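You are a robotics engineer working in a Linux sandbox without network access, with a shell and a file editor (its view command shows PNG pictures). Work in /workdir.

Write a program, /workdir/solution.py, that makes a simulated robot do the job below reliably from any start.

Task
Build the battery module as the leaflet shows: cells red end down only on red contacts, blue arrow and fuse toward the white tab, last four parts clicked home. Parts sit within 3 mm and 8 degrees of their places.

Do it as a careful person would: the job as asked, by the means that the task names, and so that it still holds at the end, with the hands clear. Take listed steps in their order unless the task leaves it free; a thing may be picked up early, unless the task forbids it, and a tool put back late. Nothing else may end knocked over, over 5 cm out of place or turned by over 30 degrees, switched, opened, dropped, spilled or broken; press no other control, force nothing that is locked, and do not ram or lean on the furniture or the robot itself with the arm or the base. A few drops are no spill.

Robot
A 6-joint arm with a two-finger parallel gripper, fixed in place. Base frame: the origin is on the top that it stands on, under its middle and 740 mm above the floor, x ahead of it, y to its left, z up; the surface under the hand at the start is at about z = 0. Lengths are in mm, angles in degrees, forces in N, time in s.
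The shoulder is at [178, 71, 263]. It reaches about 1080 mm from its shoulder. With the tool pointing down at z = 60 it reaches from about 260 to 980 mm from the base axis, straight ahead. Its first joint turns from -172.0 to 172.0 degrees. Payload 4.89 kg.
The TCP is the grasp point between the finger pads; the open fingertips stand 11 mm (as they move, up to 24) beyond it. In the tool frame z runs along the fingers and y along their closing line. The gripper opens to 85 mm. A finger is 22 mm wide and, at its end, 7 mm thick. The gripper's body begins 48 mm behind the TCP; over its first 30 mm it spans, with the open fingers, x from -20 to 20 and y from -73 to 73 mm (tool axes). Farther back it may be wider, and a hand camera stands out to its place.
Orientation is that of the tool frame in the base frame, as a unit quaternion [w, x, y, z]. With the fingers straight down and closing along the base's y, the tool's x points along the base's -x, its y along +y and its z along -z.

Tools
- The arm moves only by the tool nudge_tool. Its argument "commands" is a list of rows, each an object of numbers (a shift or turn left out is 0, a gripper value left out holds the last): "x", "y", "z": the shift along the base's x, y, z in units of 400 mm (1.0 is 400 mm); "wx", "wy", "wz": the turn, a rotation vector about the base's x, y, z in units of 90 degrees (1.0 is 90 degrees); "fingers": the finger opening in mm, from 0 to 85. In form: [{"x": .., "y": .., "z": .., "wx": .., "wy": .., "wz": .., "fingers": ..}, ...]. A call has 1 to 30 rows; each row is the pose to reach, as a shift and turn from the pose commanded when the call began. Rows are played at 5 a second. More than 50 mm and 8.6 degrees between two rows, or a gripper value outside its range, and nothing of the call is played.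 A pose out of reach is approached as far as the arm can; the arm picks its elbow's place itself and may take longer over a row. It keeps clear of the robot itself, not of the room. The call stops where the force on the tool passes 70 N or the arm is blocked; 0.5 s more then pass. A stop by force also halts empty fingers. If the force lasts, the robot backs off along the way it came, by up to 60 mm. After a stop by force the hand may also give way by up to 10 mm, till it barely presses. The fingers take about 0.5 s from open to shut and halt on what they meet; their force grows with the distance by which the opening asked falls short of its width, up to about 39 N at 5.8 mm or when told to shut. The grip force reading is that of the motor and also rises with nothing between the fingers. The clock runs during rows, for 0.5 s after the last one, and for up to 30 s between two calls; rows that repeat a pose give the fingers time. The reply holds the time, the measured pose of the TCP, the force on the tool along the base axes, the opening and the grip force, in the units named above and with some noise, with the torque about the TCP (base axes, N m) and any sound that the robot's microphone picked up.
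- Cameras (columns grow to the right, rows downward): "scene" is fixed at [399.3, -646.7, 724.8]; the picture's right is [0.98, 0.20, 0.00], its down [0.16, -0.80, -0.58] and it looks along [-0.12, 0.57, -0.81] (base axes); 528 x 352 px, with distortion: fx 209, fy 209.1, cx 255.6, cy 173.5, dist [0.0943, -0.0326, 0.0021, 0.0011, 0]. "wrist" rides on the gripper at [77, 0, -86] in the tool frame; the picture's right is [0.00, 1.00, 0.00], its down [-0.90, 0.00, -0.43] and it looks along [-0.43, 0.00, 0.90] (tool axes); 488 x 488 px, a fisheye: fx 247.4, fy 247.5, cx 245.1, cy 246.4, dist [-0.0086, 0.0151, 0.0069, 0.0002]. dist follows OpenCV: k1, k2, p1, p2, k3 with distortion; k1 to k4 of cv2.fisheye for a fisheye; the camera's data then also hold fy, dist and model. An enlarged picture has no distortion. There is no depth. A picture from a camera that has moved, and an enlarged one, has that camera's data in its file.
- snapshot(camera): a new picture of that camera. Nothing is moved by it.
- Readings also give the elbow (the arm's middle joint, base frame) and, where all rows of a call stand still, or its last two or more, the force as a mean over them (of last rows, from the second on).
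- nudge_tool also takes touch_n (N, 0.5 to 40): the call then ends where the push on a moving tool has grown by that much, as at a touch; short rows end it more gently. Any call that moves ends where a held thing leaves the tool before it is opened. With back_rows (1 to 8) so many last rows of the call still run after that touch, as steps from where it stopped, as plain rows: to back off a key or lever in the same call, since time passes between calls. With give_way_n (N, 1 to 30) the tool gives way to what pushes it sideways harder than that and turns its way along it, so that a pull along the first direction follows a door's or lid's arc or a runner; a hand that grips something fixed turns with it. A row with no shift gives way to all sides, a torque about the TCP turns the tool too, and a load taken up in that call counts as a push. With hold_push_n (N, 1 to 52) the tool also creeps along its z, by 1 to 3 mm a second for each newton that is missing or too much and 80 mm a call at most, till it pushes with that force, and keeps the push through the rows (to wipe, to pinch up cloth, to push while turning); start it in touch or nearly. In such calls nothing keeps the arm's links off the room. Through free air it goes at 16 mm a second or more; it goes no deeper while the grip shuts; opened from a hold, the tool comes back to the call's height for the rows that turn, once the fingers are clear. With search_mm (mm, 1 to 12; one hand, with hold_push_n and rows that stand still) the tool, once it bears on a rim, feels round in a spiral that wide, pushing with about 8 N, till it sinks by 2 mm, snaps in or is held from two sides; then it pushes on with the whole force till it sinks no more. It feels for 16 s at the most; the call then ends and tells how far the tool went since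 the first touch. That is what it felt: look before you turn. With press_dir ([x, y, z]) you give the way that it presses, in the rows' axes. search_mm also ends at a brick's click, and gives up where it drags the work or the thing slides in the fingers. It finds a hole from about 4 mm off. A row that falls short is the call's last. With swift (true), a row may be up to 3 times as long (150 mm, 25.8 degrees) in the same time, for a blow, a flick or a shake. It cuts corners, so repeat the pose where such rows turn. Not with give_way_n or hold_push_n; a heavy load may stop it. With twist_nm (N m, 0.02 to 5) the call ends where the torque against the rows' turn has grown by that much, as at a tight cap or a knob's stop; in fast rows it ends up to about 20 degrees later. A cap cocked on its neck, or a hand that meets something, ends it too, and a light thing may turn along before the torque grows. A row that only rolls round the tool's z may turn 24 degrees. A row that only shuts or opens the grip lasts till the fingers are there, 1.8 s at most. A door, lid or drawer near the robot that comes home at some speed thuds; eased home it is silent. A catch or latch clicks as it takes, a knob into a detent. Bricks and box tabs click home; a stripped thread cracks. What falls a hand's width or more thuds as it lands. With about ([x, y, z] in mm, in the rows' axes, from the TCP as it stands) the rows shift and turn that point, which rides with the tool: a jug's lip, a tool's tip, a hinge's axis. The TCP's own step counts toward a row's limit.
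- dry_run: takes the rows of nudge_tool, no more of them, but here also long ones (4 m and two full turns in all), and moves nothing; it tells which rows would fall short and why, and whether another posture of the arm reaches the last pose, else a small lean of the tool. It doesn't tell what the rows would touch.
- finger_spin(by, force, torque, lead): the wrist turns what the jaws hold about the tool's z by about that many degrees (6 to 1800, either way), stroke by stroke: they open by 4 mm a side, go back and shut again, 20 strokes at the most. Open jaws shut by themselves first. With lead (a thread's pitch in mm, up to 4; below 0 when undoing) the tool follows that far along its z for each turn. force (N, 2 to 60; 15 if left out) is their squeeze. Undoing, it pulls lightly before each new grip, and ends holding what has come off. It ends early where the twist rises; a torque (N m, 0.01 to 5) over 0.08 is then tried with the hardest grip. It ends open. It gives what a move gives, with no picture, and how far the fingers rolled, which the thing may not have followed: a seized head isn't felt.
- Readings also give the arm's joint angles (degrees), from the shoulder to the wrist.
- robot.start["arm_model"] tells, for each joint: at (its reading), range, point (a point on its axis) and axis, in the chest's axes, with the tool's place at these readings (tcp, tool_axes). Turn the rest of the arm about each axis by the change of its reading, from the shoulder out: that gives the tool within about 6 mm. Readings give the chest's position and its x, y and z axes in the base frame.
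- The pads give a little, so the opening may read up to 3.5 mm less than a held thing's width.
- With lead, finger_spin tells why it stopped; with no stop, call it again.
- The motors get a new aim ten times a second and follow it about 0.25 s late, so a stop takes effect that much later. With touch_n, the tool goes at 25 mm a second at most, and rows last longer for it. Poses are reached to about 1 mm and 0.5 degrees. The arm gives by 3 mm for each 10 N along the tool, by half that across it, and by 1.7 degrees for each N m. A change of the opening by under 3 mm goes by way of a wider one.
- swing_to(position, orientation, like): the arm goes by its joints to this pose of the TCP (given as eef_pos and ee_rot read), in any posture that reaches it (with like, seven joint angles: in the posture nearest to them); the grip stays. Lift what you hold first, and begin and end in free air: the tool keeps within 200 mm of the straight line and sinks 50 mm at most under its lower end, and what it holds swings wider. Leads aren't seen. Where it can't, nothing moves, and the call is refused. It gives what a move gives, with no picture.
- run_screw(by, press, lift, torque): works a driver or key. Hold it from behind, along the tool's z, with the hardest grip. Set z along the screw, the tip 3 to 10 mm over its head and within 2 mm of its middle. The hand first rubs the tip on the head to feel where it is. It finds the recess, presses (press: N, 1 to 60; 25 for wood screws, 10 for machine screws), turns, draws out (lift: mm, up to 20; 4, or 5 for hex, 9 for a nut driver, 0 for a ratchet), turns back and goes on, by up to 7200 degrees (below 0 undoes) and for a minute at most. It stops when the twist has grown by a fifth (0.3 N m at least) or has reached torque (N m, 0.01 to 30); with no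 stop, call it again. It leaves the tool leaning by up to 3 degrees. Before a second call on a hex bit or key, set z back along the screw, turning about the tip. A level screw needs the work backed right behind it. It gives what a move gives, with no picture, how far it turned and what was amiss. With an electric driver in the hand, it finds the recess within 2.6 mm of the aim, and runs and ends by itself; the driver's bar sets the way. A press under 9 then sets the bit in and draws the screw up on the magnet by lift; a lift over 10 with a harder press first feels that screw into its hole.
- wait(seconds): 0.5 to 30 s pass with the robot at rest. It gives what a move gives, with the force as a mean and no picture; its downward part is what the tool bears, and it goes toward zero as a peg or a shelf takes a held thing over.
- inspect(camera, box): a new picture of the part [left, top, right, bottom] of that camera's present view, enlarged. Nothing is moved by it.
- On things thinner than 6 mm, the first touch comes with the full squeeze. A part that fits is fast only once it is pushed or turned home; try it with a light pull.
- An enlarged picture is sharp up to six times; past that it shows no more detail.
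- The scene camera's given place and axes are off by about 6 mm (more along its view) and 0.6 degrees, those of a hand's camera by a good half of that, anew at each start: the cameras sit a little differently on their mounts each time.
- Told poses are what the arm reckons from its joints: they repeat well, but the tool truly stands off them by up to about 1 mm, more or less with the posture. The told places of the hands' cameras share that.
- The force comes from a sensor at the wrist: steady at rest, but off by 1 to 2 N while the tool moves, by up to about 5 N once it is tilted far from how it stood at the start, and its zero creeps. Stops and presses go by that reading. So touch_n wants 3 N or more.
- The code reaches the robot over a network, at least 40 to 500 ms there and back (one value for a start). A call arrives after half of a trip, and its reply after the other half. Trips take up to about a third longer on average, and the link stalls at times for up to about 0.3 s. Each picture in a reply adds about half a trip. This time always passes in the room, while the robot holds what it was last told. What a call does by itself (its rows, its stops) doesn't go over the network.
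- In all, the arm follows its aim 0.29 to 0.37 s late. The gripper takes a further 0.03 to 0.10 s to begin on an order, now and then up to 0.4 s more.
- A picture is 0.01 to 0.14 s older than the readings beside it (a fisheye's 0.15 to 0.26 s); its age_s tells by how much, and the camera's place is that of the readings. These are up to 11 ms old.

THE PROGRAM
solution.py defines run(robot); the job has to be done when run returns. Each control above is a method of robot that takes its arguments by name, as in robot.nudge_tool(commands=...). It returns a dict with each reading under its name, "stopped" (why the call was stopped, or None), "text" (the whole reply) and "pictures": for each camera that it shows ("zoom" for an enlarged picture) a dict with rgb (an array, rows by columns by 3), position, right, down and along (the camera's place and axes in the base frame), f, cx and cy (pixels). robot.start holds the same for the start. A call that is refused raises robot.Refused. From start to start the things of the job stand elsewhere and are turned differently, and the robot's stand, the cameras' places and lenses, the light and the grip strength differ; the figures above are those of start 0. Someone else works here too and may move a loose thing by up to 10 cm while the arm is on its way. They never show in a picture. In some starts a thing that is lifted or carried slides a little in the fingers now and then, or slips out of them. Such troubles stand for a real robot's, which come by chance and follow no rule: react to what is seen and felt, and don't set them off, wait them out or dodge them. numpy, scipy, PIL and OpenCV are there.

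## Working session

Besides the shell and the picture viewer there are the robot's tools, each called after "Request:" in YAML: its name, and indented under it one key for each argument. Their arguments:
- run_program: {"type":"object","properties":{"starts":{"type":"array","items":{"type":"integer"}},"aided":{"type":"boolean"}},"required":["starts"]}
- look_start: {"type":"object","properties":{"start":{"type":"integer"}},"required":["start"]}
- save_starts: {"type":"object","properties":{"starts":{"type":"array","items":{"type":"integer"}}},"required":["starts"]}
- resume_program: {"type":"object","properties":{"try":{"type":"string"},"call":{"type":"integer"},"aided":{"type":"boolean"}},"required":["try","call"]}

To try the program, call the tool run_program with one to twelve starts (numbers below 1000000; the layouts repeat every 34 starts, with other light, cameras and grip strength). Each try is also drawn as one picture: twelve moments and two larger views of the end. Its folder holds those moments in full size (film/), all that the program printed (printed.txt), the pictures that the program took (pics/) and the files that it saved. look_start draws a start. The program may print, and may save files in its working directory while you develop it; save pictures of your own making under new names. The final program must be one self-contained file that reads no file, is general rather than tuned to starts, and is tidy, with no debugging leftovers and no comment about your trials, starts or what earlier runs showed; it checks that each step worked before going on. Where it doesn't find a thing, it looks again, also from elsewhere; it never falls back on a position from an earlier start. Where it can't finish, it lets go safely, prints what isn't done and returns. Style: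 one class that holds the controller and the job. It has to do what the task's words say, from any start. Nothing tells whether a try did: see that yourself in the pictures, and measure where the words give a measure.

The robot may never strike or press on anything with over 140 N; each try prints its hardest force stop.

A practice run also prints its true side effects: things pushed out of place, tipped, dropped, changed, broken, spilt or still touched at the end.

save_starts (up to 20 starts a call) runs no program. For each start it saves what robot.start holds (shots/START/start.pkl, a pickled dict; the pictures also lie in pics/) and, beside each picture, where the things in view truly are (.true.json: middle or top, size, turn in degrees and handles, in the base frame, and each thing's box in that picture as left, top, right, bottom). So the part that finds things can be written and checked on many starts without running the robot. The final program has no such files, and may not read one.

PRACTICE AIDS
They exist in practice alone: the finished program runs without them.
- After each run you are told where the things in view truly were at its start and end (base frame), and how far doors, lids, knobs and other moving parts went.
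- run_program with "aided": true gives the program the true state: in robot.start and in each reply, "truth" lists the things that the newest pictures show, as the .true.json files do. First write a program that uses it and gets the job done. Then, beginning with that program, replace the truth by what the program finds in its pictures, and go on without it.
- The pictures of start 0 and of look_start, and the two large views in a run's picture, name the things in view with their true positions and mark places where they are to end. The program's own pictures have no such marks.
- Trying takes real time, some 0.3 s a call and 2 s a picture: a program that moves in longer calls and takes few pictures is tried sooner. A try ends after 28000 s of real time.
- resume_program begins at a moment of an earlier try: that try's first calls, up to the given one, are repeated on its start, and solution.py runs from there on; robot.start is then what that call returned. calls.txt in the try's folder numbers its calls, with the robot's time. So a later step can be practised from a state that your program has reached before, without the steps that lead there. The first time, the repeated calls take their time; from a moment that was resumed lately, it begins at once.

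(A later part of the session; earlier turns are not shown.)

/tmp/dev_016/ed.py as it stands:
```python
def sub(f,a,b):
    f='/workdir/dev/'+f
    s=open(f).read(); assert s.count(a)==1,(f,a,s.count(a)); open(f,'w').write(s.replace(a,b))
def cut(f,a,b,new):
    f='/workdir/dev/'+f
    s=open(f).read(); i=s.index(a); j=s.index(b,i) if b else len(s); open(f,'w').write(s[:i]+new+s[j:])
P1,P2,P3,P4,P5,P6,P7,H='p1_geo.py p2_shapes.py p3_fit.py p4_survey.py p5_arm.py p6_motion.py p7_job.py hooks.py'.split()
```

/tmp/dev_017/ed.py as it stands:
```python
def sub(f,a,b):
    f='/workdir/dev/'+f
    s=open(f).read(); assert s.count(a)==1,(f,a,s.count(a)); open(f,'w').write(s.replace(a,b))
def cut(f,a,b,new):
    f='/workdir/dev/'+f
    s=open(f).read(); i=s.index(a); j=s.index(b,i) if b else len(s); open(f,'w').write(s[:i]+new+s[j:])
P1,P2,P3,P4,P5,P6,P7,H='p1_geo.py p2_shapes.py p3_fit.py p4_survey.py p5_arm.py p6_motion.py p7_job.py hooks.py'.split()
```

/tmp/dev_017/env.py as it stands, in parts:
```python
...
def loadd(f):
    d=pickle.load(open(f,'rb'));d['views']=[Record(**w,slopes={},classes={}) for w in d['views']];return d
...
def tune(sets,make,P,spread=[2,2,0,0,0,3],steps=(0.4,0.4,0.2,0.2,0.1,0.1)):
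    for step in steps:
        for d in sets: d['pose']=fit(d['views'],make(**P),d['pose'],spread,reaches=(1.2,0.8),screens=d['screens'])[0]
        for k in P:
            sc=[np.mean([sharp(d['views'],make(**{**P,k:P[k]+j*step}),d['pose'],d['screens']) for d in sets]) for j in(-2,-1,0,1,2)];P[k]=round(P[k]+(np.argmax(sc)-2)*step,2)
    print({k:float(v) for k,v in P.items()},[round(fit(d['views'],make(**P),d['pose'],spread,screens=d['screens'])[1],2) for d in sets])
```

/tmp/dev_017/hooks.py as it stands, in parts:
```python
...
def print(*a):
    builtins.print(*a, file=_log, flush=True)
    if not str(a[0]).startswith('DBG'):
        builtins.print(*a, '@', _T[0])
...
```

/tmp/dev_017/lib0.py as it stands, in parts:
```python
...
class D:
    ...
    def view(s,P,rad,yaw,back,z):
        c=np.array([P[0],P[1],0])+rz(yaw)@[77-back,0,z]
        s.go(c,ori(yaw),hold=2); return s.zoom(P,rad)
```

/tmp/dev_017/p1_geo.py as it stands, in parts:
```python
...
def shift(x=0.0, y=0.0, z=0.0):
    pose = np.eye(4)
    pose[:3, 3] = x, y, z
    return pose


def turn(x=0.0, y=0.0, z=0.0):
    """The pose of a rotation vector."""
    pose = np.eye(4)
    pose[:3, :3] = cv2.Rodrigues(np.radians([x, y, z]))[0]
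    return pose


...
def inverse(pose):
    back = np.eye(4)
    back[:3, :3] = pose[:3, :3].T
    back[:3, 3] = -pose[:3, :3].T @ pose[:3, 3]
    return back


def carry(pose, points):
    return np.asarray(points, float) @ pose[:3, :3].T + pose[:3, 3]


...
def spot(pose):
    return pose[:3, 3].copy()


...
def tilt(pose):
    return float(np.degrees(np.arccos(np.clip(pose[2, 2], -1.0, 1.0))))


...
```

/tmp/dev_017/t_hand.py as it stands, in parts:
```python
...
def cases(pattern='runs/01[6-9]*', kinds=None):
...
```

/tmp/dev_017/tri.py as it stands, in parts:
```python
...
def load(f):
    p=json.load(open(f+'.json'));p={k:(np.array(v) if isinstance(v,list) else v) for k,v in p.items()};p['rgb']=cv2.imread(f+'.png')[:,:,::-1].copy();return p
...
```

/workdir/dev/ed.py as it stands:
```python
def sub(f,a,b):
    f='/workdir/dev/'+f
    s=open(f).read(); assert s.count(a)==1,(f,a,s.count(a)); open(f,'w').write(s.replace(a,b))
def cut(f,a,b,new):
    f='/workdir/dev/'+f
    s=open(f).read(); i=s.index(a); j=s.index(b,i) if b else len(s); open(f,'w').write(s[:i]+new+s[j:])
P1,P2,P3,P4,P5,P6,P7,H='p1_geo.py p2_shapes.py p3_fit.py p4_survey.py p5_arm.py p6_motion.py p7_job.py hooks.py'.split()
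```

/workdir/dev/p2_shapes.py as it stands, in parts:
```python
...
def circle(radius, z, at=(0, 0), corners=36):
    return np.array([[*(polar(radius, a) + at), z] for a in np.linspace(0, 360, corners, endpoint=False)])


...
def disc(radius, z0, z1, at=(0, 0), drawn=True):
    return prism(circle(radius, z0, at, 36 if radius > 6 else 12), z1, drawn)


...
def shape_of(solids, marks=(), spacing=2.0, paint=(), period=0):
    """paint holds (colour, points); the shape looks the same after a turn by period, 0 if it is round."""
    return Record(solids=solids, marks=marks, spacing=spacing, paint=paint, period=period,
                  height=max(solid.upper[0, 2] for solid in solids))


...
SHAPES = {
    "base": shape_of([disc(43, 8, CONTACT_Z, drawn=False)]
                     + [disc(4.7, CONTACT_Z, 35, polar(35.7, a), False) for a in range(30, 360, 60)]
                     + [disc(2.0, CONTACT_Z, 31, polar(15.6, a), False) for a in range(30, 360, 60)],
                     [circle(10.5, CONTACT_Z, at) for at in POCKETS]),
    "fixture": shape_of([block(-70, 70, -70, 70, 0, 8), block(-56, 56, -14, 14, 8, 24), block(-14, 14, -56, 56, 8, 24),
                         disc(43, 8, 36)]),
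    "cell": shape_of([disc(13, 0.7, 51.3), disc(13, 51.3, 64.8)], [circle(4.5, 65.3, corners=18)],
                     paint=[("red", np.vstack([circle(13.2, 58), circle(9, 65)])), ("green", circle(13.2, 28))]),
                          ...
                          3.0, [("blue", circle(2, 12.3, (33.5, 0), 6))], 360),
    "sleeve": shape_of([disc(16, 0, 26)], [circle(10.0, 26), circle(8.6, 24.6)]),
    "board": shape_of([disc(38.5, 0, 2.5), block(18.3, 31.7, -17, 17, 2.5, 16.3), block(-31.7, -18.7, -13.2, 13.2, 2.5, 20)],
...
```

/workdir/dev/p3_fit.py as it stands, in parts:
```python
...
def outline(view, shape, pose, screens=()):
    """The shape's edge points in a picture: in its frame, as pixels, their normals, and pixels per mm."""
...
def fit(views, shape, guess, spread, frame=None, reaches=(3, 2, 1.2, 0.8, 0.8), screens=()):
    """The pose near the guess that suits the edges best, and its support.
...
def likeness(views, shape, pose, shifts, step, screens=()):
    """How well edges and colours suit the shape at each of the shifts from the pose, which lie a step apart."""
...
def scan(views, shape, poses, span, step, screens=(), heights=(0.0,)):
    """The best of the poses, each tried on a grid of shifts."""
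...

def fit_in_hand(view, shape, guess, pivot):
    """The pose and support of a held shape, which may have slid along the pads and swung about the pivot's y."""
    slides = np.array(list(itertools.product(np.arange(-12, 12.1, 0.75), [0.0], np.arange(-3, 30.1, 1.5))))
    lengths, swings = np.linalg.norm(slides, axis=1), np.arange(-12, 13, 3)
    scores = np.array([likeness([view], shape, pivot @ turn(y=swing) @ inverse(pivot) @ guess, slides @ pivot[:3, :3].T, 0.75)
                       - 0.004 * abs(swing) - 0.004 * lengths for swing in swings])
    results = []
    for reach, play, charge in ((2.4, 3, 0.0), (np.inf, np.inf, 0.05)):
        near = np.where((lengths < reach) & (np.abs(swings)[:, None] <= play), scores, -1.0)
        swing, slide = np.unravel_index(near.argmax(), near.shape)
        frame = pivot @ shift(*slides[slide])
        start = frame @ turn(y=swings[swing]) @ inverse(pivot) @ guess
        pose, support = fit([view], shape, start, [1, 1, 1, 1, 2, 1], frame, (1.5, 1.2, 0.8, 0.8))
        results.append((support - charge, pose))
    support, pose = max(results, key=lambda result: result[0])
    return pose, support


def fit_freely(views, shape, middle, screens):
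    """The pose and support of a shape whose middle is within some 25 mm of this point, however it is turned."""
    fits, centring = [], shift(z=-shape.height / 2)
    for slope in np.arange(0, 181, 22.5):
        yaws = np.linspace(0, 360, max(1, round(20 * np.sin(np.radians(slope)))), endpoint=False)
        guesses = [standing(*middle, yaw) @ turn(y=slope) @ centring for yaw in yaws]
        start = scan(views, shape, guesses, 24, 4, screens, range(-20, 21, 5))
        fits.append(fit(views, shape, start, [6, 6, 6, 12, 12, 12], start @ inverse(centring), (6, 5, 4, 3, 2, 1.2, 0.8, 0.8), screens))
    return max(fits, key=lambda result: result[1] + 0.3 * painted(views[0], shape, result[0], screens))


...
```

View /workdir/dev/m.png

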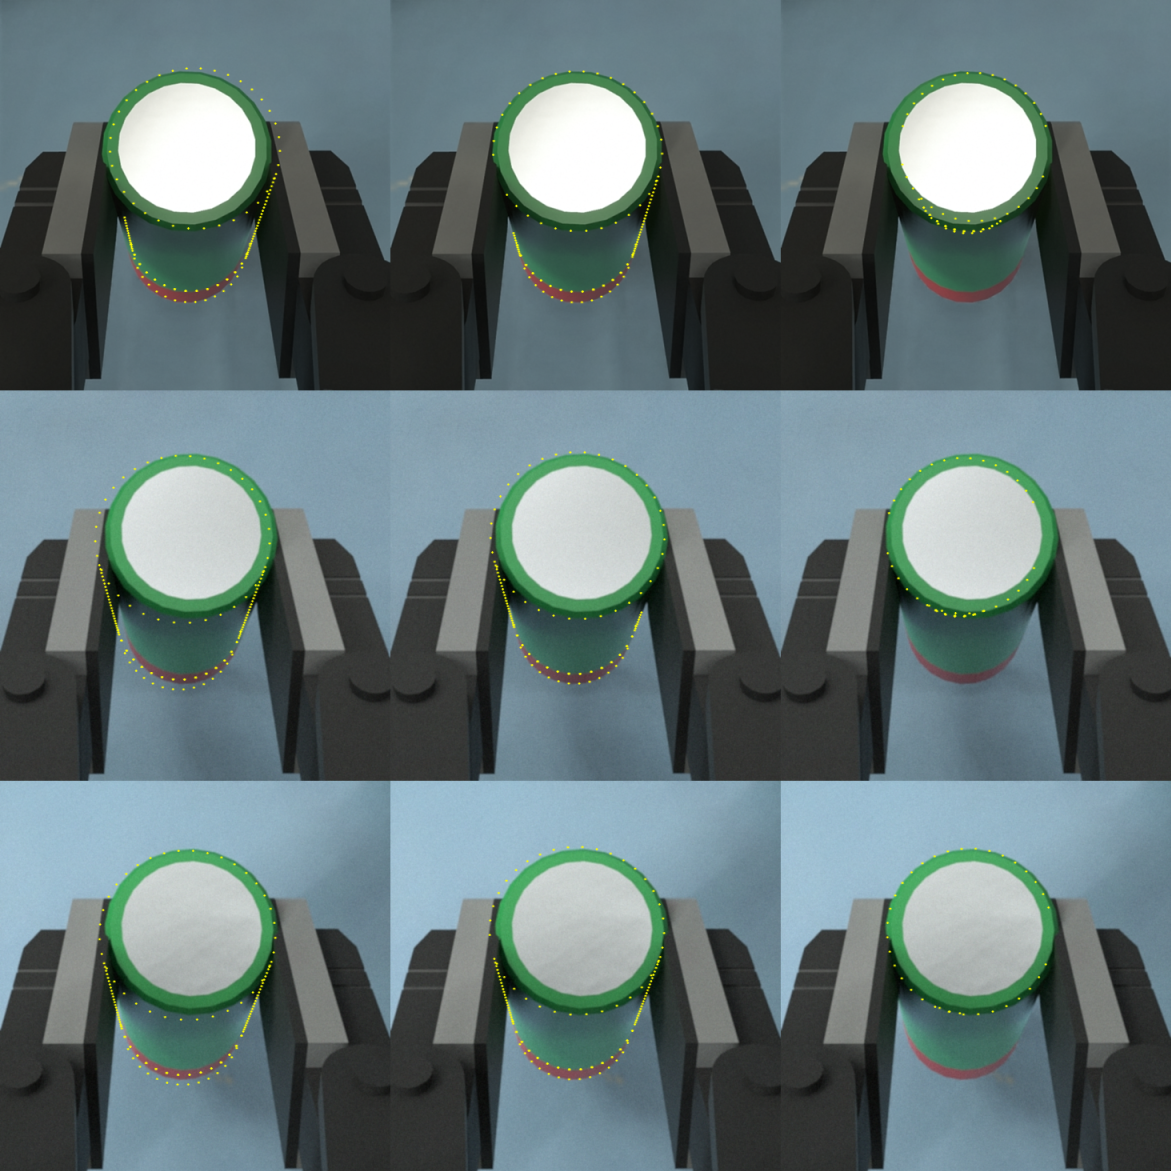

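```bash
cd /workdir; cat > /tmp/e3.py <<'E'
exec(open('/workdir/dev/ed.py').read())
cut(P3,'def fit_in_hand','def fit_freely','''def fit_in_hand(view, shape, guess, pivot):
    """The pose and support of a held shape, which may have slid along the pads and swung about the pivot's y."""
    def shown(pose):
        return len(outline(view, shape, pose, view.screens)[0])

    slides = np.array(list(itertools.product(np.arange(-12, 12.1, 0.75), (-0.8, 0.0, 0.8), np.arange(-3, 30.1, 1.5))))
    lengths, swings = np.linalg.norm(slides, axis=1), np.arange(-12, 13, 3)
    swung = [pivot @ turn(y=swing) @ inverse(pivot) @ guess for swing in swings]
    worth = np.minimum(np.array([shown(pose) for pose in swung]) / max(0.8 * shown(guess), 1), 1.0) ** 0.5
    scores = np.array([likeness([view], shape, pose, slides @ pivot[:3, :3].T, 0.75) for pose in swung])
    scores = worth[:, None] * scores - 0.004 * (np.abs(swings)[:, None] + lengths)
    results = []
    for reach, play, charge in ((2.5, 3, 0.0), (np.inf, np.inf, 0.05)):
        near = np.where((lengths < reach) & (np.abs(swings)[:, None] <= play), scores, -1.0)
        swing, slide = np.unravel_index(near.argmax(), near.shape)
        move = shift(*(pivot[:3, :3] @ slides[slide]))
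        pose, support = fit([view], shape, move @ swung[swing], [1, 1, 1, 1, 2, 1], move @ pivot, (1.5, 1.2, 0.8, 0.8))
        results.append((pose, worth[swing] * support - charge))
    return max(results, key=lambda result: result[1])


''')
sub(P2,'[circle(4.5, 65.3, corners=18)],','[circle(4.5, 65.3, corners=18), circle(10.5, 0.2)],')
sub(P2,'[circle(10.0, 26), circle(8.6, 24.6)]','[circle(10.0, 26), circle(10.0, 0)]')
E
python3 /tmp/e3.py; python3 dev/t_hand2.py cell fuse sleeve;  cat > /tmp/tc.py <<'E'
exec(open('/workdir/dev/t_hand.py').read().split("if __name__")[0])
C=[x for x in cases(kinds=['cell']) if x['ttilt']>175 and np.linalg.norm(x['old'])<1.8][::6]
print(len(C))
def make(r=10.5,z=0.2,z0=0.7,R=13): return shape_of([disc(R, z0, 51.3), disc(R, 51.3, 64.8)], [circle(r,z)])
tune(C,make,dict(r=10.5,z=0.2,z0=0.7,R=13),spread=[1,1,0,0,0,0],steps=(0.2,0.2,0.1))
E
python3 /tmp/tc.py
```

```text
cell 97 t 0.6 sup min 0.84 med 0.91 prior [-0.17  0.11  0.  ] [0.92 0.55 0.55] | fit [ 0.01  0.01 -0.73] [0.92 0.9  0.69]
      016_start105/32 lean 38 prior err [-3.98  0.65  1.42] fit err [-2.06  0.18 -0.95] 0.9 tilt true/prior/fit 180.0 180 180
      016_start118/11 lean 0 prior err [ 0.08 -0.18 17.8 ] fit err [-0.12 -1.21 -1.32] 0.86 tilt true/prior/fit 0.0 0 0
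      016_start118/12 lean 0 prior err [-0.29 -0.5  15.22] fit err [-0.02 -0.81 -0.8 ] 0.87 tilt true/prior/fit 0.0 0 0
      017_start105/49 lean -42 prior err [ 2.86 -0.9   0.27] fit err [ 2.43 -1.13 -2.9 ] 0.92 tilt true/prior/fit 1.0 0 1
      017_start124/50 lean 0 prior err [-2.07 -1.19  4.1 ] fit err [-0.6  -1.92 -0.36] 0.86 tilt true/prior/fit 3.0 0 3
sleeve 36 t 0.3 sup min 0.53 med 0.64 prior [ 0.35 -0.04 -0.1 ] [0.72 0.5  0.43] | fit [ 0.52 -0.36 -0.93] [1.03 1.25 0.68]
      017_start124/65 lean 38 prior err [-1.17 -0.2   0.79] fit err [-0.98  0.42 -1.34] 0.84 tilt true/prior/fit 179.0 0 1
      017_start124/95 lean 38 prior err [ 0.43  0.41 -0.2 ] fit err [ 1.69  1.26 -1.24] 0.84 tilt true/prior/fit 178.0 0 2
      017_start124/98 lean 0 prior err [-2.03 -0.29 -0.21] fit err [-1.15 -0.58 -1.37] 0.61 tilt true/prior/fit 180.0 0 0
fuse 29 t 0.6 sup min 0.60 med 0.85 prior [-0.07 -0.03  0.08] [0.77 0.47 1.01] | fit [ 0.19 -0.04  0.15] [0.78 1.28 0.79]
      016_start119/88 lean 0 prior err [ 1.01 -0.22 -0.41] fit err [ 1.05 -0.04 -0.15] 0.85 tilt true/prior/fit 90.0 90 93
      016_start119/91 lean 30 prior err [ 1.96 -0.34  5.3 ] fit err [-2.14 -1.2   3.05] 0.74 tilt true/prior/fit 5.0 0 7
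      017_start105/76 lean 30 prior err [ 4.03 -0.57  0.75] fit err [ 1.83  0.69 -1.27] 0.86 tilt true/prior/fit 87.0 90 88
      017_start108/70 lean -30 prior err [ 1.94  0.17 -4.41] fit err [ 0.86 -0.83 -2.52] 0.82 tilt true/prior/fit 4.0 0 2
      017_start118/80 lean 0 prior err [ 0.08 -0.28  0.18] fit err [ 0.44 -1.16 -0.04] 0.82 tilt true/prior/fit 89.0 90 86
      017_start159/65 lean 30 prior err [ 3.04 -0.95 -4.82] fit err [ 2.46 -0.62 -4.84] 0.71 tilt true/prior/fit 89.0 90 88
21
{'r': 10.5, 'z': 0.0, 'z0': 0.9, 'R': 13.0} [0.92, 0.94, 0.91, 0.95, 0.7, 0.94, 0.92, 0.94, 0.84, 0.93, 0.78, 0.93, 0.9, 0.9, 0.92, 0.85, 0.92, 0.93, 0.9, 0.9, 0.73]
```

```bash
cd /workdir; cat > /tmp/tu.py <<'E'
exec(open('/workdir/dev/env.py').read())
import re,os
for d in sorted(glob.glob('/workdir/runs/01[67]*')):
    L=[l for l in open(d+'/log.txt') if 'built fuse' in l]
    if not L or not os.path.exists(d+'/state11.pkl'): continue
    m=re.match(r'DBG (\d+) t\d+ built (.*?) (\d\.\d\d) \[(.*?)\].*true-est \[(.*?)\] tilt (\d+)',L[-1])
    if not m or float(m[3])<0.6: continue
    true=np.array(m[4].split(),float)+np.array(m[5].split(),float)
    x=loadd(f'{d}/d{int(m[1]):03d}.pkl'); st=pickle.load(open(d+'/state11.pkl','rb'))
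    B=st['base'];board=[t for t in st['built'] if t.kind=='board'][0];cap=st['built'][-1]
    rel=lambda p:carry(inverse(B),p)[:2]
    sh=SHAPES['board'];V=x['views'];scr=[(x['pose'],SHAPES['fuse'].solids)]
    p1,s1=fit(V,sh,scan(V,sh,[board.pose],3,1.5,scr),[1.5,1.5,0.3,0,0,2],screens=scr)
    scr2=scr+[(cap.pose,cap.solids)]
    p2,s2=fit(V,sh,scan(V,sh,[board.pose],3.75,0.75,scr2),[1.5,1.5,0.5,1,1,2],screens=scr2,reaches=(1.5,1.2,0.8,0.8))
    print(d[-12:],'before',rel(spot(board.pose)),'true',rel(true)-[25,0],'fuse',rel(carry(x['pose'],[0,0,16.4]))-[25,0],'old',rel(spot(p1)),'%.2f'%s1,'new',rel(spot(p2)),'%.2f'%s2,'tilt %.1f'%tilt(p2),'dz %.1f'%(p2[2,3]-board.pose[2,3]))
E
python3 /tmp/tu.py
```

```text
016_start103 before [-2.08 -0.28] true [-0.31 -1.04] fuse [-1.57 -1.08] old [-1.58 -0.58] 0.73 new [-1.53 -0.58] 0.78 tilt 0.3 dz 0.0
016_start107 before [-1.54  0.5 ] true [-1.84  1.08] fuse [-2.49  1.27] old [-2.22  0.82] 0.72 new [-2.2   0.82] 0.78 tilt 0.5 dz -0.1
016_start119 before [-1.83 -0.62] true [-1.42 -0.76] fuse [-2.25 -0.28] old [-2.09 -0.14] 0.81 new [-2.09 -0.14] 0.90 tilt 0.5 dz 0.1
016_start124 before [-1.58  1.95] true [-2.24  3.49] fuse [-2.39  1.42] old [-4.43  2.03] 0.43 new [-2.26  2.  ] 0.91 tilt 0.5 dz -0.0
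016_start129 before [-1.95 -0.4 ] true [-2.03 -1.37] fuse [-2.89 -0.56] old [-2.92 -0.41] 0.74 new [-2.85 -0.4 ] 0.80 tilt 0.5 dz 0.1
016_start132 before [-1.1  -0.05] true [ 0.41 -0.15] fuse [-0.35 -0.21] old [-0.41 -0.02] 0.83 new [-0.4  -0.01] 0.91 tilt 0.4 dz -0.2
017_start105 before [-1.16 -1.45] true [-0.13 -1.1 ] fuse [-2.04 -1.25] old [-2.2 -1.1] 0.72 new [-2.15 -1.09] 0.77 tilt 0.3 dz -0.0
017_start108 before [-1.9  -0.85] true [ 0.49 -0.87] fuse [-0.05 -1.3 ] old [-0.03 -1.31] 0.70 new [-0.01 -1.28] 0.77 tilt 0.5 dz -0.2
017_start113 before [0.1  1.33] true [-2.85  0.9 ] fuse [-1.8  1.5] old [-1.82  1.19] 0.75 new [-1.74  1.2 ] 0.80 tilt 0.3 dz 0.0
017_start116 before [-1.9  0.8] true [-0.47  0.94] fuse [-1.6   1.95] old [-1.87  1.34] 0.71 new [-1.82  1.33] 0.77 tilt 0.4 dz -0.0
017_start118 before [-1.74  0.77] true [-2.33  0.49] fuse [-2.35  1.34] old [-4.01  1.13] 0.43 new [-2.37  1.09] 0.90 tilt 0.3 dz -0.3
017_start124 before [-0.87  0.54] true [-1.47  1.52] fuse [-1.27  0.21] old [-1.2  -0.03] 0.79 new [-1.2  -0.03] 0.90 tilt 0.4 dz -0.1
017_start145 before [-1.77  0.73] true [-1.91  0.89] fuse [-2.04  1.34] old [-1.94  0.89] 0.81 new [-1.92  0.89] 0.89 tilt 0.3 dz -0.2
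017_start160 before [-1.48 -0.52] true [-4.1  -1.14] fuse [-2.45 -2.2 ] old [-2.84 -1.44] 0.70 new [-2.79 -1.44] 0.75 tilt 0.3 dz -0.1
017_start164 before [-0.52 -0.19] true [-1.89 -0.28] fuse [-2.17 -0.32] old [-2.54  0.14] 0.72 new [-2.44  0.15] 0.78 tilt 0.3 dz 0.3
017_start165 before [-1.49 -0.22] true [-2.73 -1.99] fuse [-1.46 -0.74] old [-2.62 -0.77] 0.39 new [-1.54 -0.81] 0.90 tilt 0.4 dz -0.3
```

```bash
cd /workdir; cat > /tmp/ts.py <<'E'
import re,glob
for K in ('12 case','13 lid','11 fuse','10 cap'):
  print(K)
  for d in sorted(glob.glob('/workdir/runs/017*')):
    on=False;out=[]
    for l in open(d+'/log.txt'):
        if l.startswith('DBG STEP'): on=K in l
        if on and l.startswith('DBG felt'): out=['felt '+l.split('[')[1].split(']')[0].split()[-1]]
        if on and out and l.startswith('DBG creep'): out.append('%.1f:%.0f'%(float(l.split()[2])-6,float(l.split('[')[1].split(']')[0].split()[-1])))
        if on and out and 'heard' in l: out.append(l.split()[2])
    if out: print('  ',d[-3:],' '.join(out[:24]))
E
python3 /tmp/ts.py; grep -n "" runs/017_start116/calls.txt | tail -3; grep -n "73[0-9]\.[0-9] s\|7[4-9][0-9]\.[0-9] s" runs/017_start116/calls.txt | head -5; head -3 runs/017_start116/calls.txt
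```

```text
12 case
   105 felt 3.8 3.5:0 2.3:0 2.1:0 1.1:2 0.9:3 0.8:4 snap -0.1:4
   108 felt 3.9 2.8:-0 2.8:-1 1.6:-1 1.4:-1 0.0:-1 -0.3:-1 -1.8:-1 -1.9:-1 -2.4:1 -2.6:2 snap -3.8:3
   113 felt 3.7 3.5:1 1.9:0 1.9:0 1.4:2 snap 0.7:2
   118 felt 100.1 5.2:0 5.2:0 4.0:0 2.9:-0 1.9:0 1.9:0 0.9:-0 0.6:2 0.5:5 0.5:5 0.2:7 0.1:9 0.1:9 snap -0.9:9 thud 1154.7
   124 felt 4.6 4.3:0 2.5:1 2.2:0 1.0:0 0.7:-0 -0.7:-1 -0.9:-0 -1.6:1 -2.0:2 snap -2.4:2
   145 felt 4.7 3.4:0 3.3:0 2.3:-0 0.8:-0 0.8:-0 0.5:2 0.2:3 snap -0.5:4
   160 felt 4.3 3.2:0 2.0:0 2.0:0 0.8:0 0.5:0 0.0:2 -0.2:3 snap -1.0:4
   164 felt 4.8 3.5:0 3.3:1 2.1:1 1.9:1 1.0:2 0.7:3 0.6:4 snap -0.4:4
   165 felt 3.8 3.5:0 1.8:0 1.6:0 1.1:2 0.9:3 snap 0.7:4
13 lid
   105 felt 3.5 2.2:0 2.2:0 1.2:1 1.0:3 0.9:5 0.9:6 0.8:8 0.8:10 0.7:12 0.7:12 snap -0.1:13
   108 felt 4.1 3.6:2 3.4:2 1.4:1 1.2:0 0.8:2 0.6:3 0.0:4 -0.1:5 -0.2:7 -0.3:10 -0.3:10 -0.5:12 snap -1.6:12
   113 felt 4.4 3.3:0 2.1:0 2.1:0 0.9:-0 0.4:1 0.4:3 0.5:5 0.4:8 0.4:8 0.4:10 0.3:12 0.3:13 snap -0.6:12
   124 felt 4. 4.0:0 2.9:0 1.6:0 0.6:0 0.6:0 0.4:3 0.3:6 0.3:6 0.2:8 0.1:10 0.1:12 0.1:12 0.0:14 snap -0.7:14
   145 felt 4.1 3.2:1 2.7:2 1.1:0 0.6:1 0.7:1 0.5:3 0.4:6 0.3:8 0.3:8 0.2:10 0.1:12 snap -0.8:12
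   160 felt 3.8 2.6:0 2.7:0 1.4:1 1.2:2 1.1:6 1.1:6 1.0:8 0.9:10 0.9:12 0.9:12 snap 0.0:13
   164 felt 4.4 3.1:-0 2.3:1 1.0:0 1.0:-0 -0.3:0 -0.4:3 -0.5:3 -0.5:5 -0.6:8 -0.7:9 -0.7:9 -0.6:11 -0.8:13 snap -1.4:14
   165 felt 4.3 3.5:1 2.2:0 1.3:0 1.3:0 1.1:2 1.0:5 1.0:5 0.9:8 0.8:10 0.8:12 0.9:12 snap 0.0:13
11 fuse
   105 felt 7.9 7.3:2 6.4:2 5.6:2 4.7:3 4.4:3 3.5:5 3.0:5 2.7:6 2.5:6 0.8:5 0.2:5 -0.5:5 snap -1.0:7
   108 felt 7.6 6.1:3 5.8:3 5.3:4 5.3:4 4.7:5 4.0:7 3.6:8 3.5:7 1.4:6 snap 0.4:6
   113 felt 7.5 6.9:1 6.0:2 5.3:2 4.8:3 3.9:1 3.2:2 2.7:3 1.7:4 1.7:4 1.1:6 0.7:6 -1.2:6 -1.5:5 snap -2.5:5
   116 felt 8.9 8.8:6 8.2:8 8.0:8 6.3:6 5.9:6 5.4:6 snap 3.7:7
   118 felt 7.7 7.4:2 7.4:2 6.6:4 6.1:5 6.2:5 5.0:7 4.6:8 3.3:6 snap 2.2:6
   124 felt 7.6 7.3:2 6.6:4 6.6:4 5.7:6 5.1:6 4.0:6 3.5:6 2.9:5 snap 1.9:5
   145 felt 7.8 7.1:4 7.0:4 5.7:3 5.1:4 4.3:5 4.2:5 3.8:6 3.1:7 2.8:8 2.2:8 0.3:6 snap -0.9:6
   159 felt 7.8 6.6:-0 6.6:-0 5.7:0 4.6:0 3.6:0 3.7:0 2.6:0 1.7:1 0.6:0 -0.5:0 -0.5:0 -1.5:0 -2.6:1 -3.0:2 -3.1:4 -3.4:6 -3.4:6 -3.7:9 -3.8:9 pop -6.2:6
   160 felt 6.8 6.4:2 6.2:3 5.5:4 5.1:5 4.9:6 4.2:7 3.7:8 3.4:8 1.4:7 1.3:6 snap 0.2:7
   164 felt 7.2 7.2:0 6.4:1 5.4:2 5.0:3 4.3:3 3.5:2 2.4:3 2.0:3 1.5:5 1.1:5 0.9:6 0.2:7 -1.0:6 -2.4:6 -2.5:6 snap -3.4:6
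   165 felt 7.9 7.3:2 5.9:2 5.6:3 4.8:4 4.7:4 4.2:5 3.7:6 3.7:6 2.5:7 1.3:6 1.0:7 1.0:7 pop, 0.0:8 -0.3:10 -0.8:10 -1.4:12 -1.7:13 -2.1:15
10 cap
   105 felt 5.5 4.4:0 3.4:0 2.5:1 2.4:0 1.3:0 0.4:1 0.3:3 0.2:6 0.2:6 0.0:8 -0.1:10 -0.1:10 snap -1.0:10
   108 felt 4.5 4.6:0 3.6:-0 2.4:0 1.4:-0 1.5:-1 0.9:1 0.7:2 0.6:4 0.5:7 0.4:9 0.4:9 snap -0.4:10
   113 felt 4.7 4.6:0 3.6:-0 2.9:-1 1.6:-1 1.6:-0 0.6:-0 0.5:2 0.3:5 0.2:8 0.2:8 0.1:10 snap -0.8:10
   116 felt 5.1 3.9:-1 2.7:-0 2.8:-0 1.8:0 1.1:1 1.0:2 0.8:5 0.8:5 0.9:8 0.7:10 snap -0.3:12
   118 felt 5. 3.9:0 3.2:-0 2.3:0 2.3:0 1.4:0 1.2:2 1.1:5 1.1:5 1.0:7 0.7:9 snap -0.4:10
   124 felt 5.2 4.1:-0 3.5:-0 2.6:0 1.7:-0 1.5:1 1.4:3 1.3:5 1.3:5 1.2:7 1.2:9 1.2:8 snap 0.3:9
   145 felt 4.9 3.7:0 3.7:0 2.8:-0 1.8:0 1.0:1 1.0:0 0.8:3 0.7:5 0.5:8 0.5:8 snap -0.6:8
   159 felt 5.9 4.7:0 3.5:0 2.9:-0 2.9:0 1.6:0 1.1:2 0.9:3 0.8:5 0.7:8 0.7:8 snap -0.2:8
   160 felt 4.9 3.9:-1 4.0:-0 2.8:-0 1.9:-0 0.8:-0 0.8:-0 0.6:2 0.4:4 0.4:5 0.3:7 snap -0.6:8
   164 felt 5. 4.1:-1 2.7:-0 2.7:-0 1.8:-0 1.2:0 1.1:2 1.0:4 1.0:4 0.9:6 0.8:8 snap -0.1:9
   165 felt 4.9 5.0:0 3.9:0 3.2:0 1.8:0 1.9:0 1.0:-0 0.8:2 0.7:5 0.7:5 0.6:8 0.5:10 snap -0.6:10
809:809 1150.6 s snapshot
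810:810 1155.1 s nudge_tool
811:811 1156.4 s nudge_tool
515:515 732.0 s nudge_tool
516:516 733.5 s nudge_tool
517:517 735.1 s nudge_tool
518:518 735.3 s dry_run
519:519 738.0 s nudge_tool
1 1.5 s nudge_tool
2 1.6 s snapshot
3 3.9 s dry_run
```

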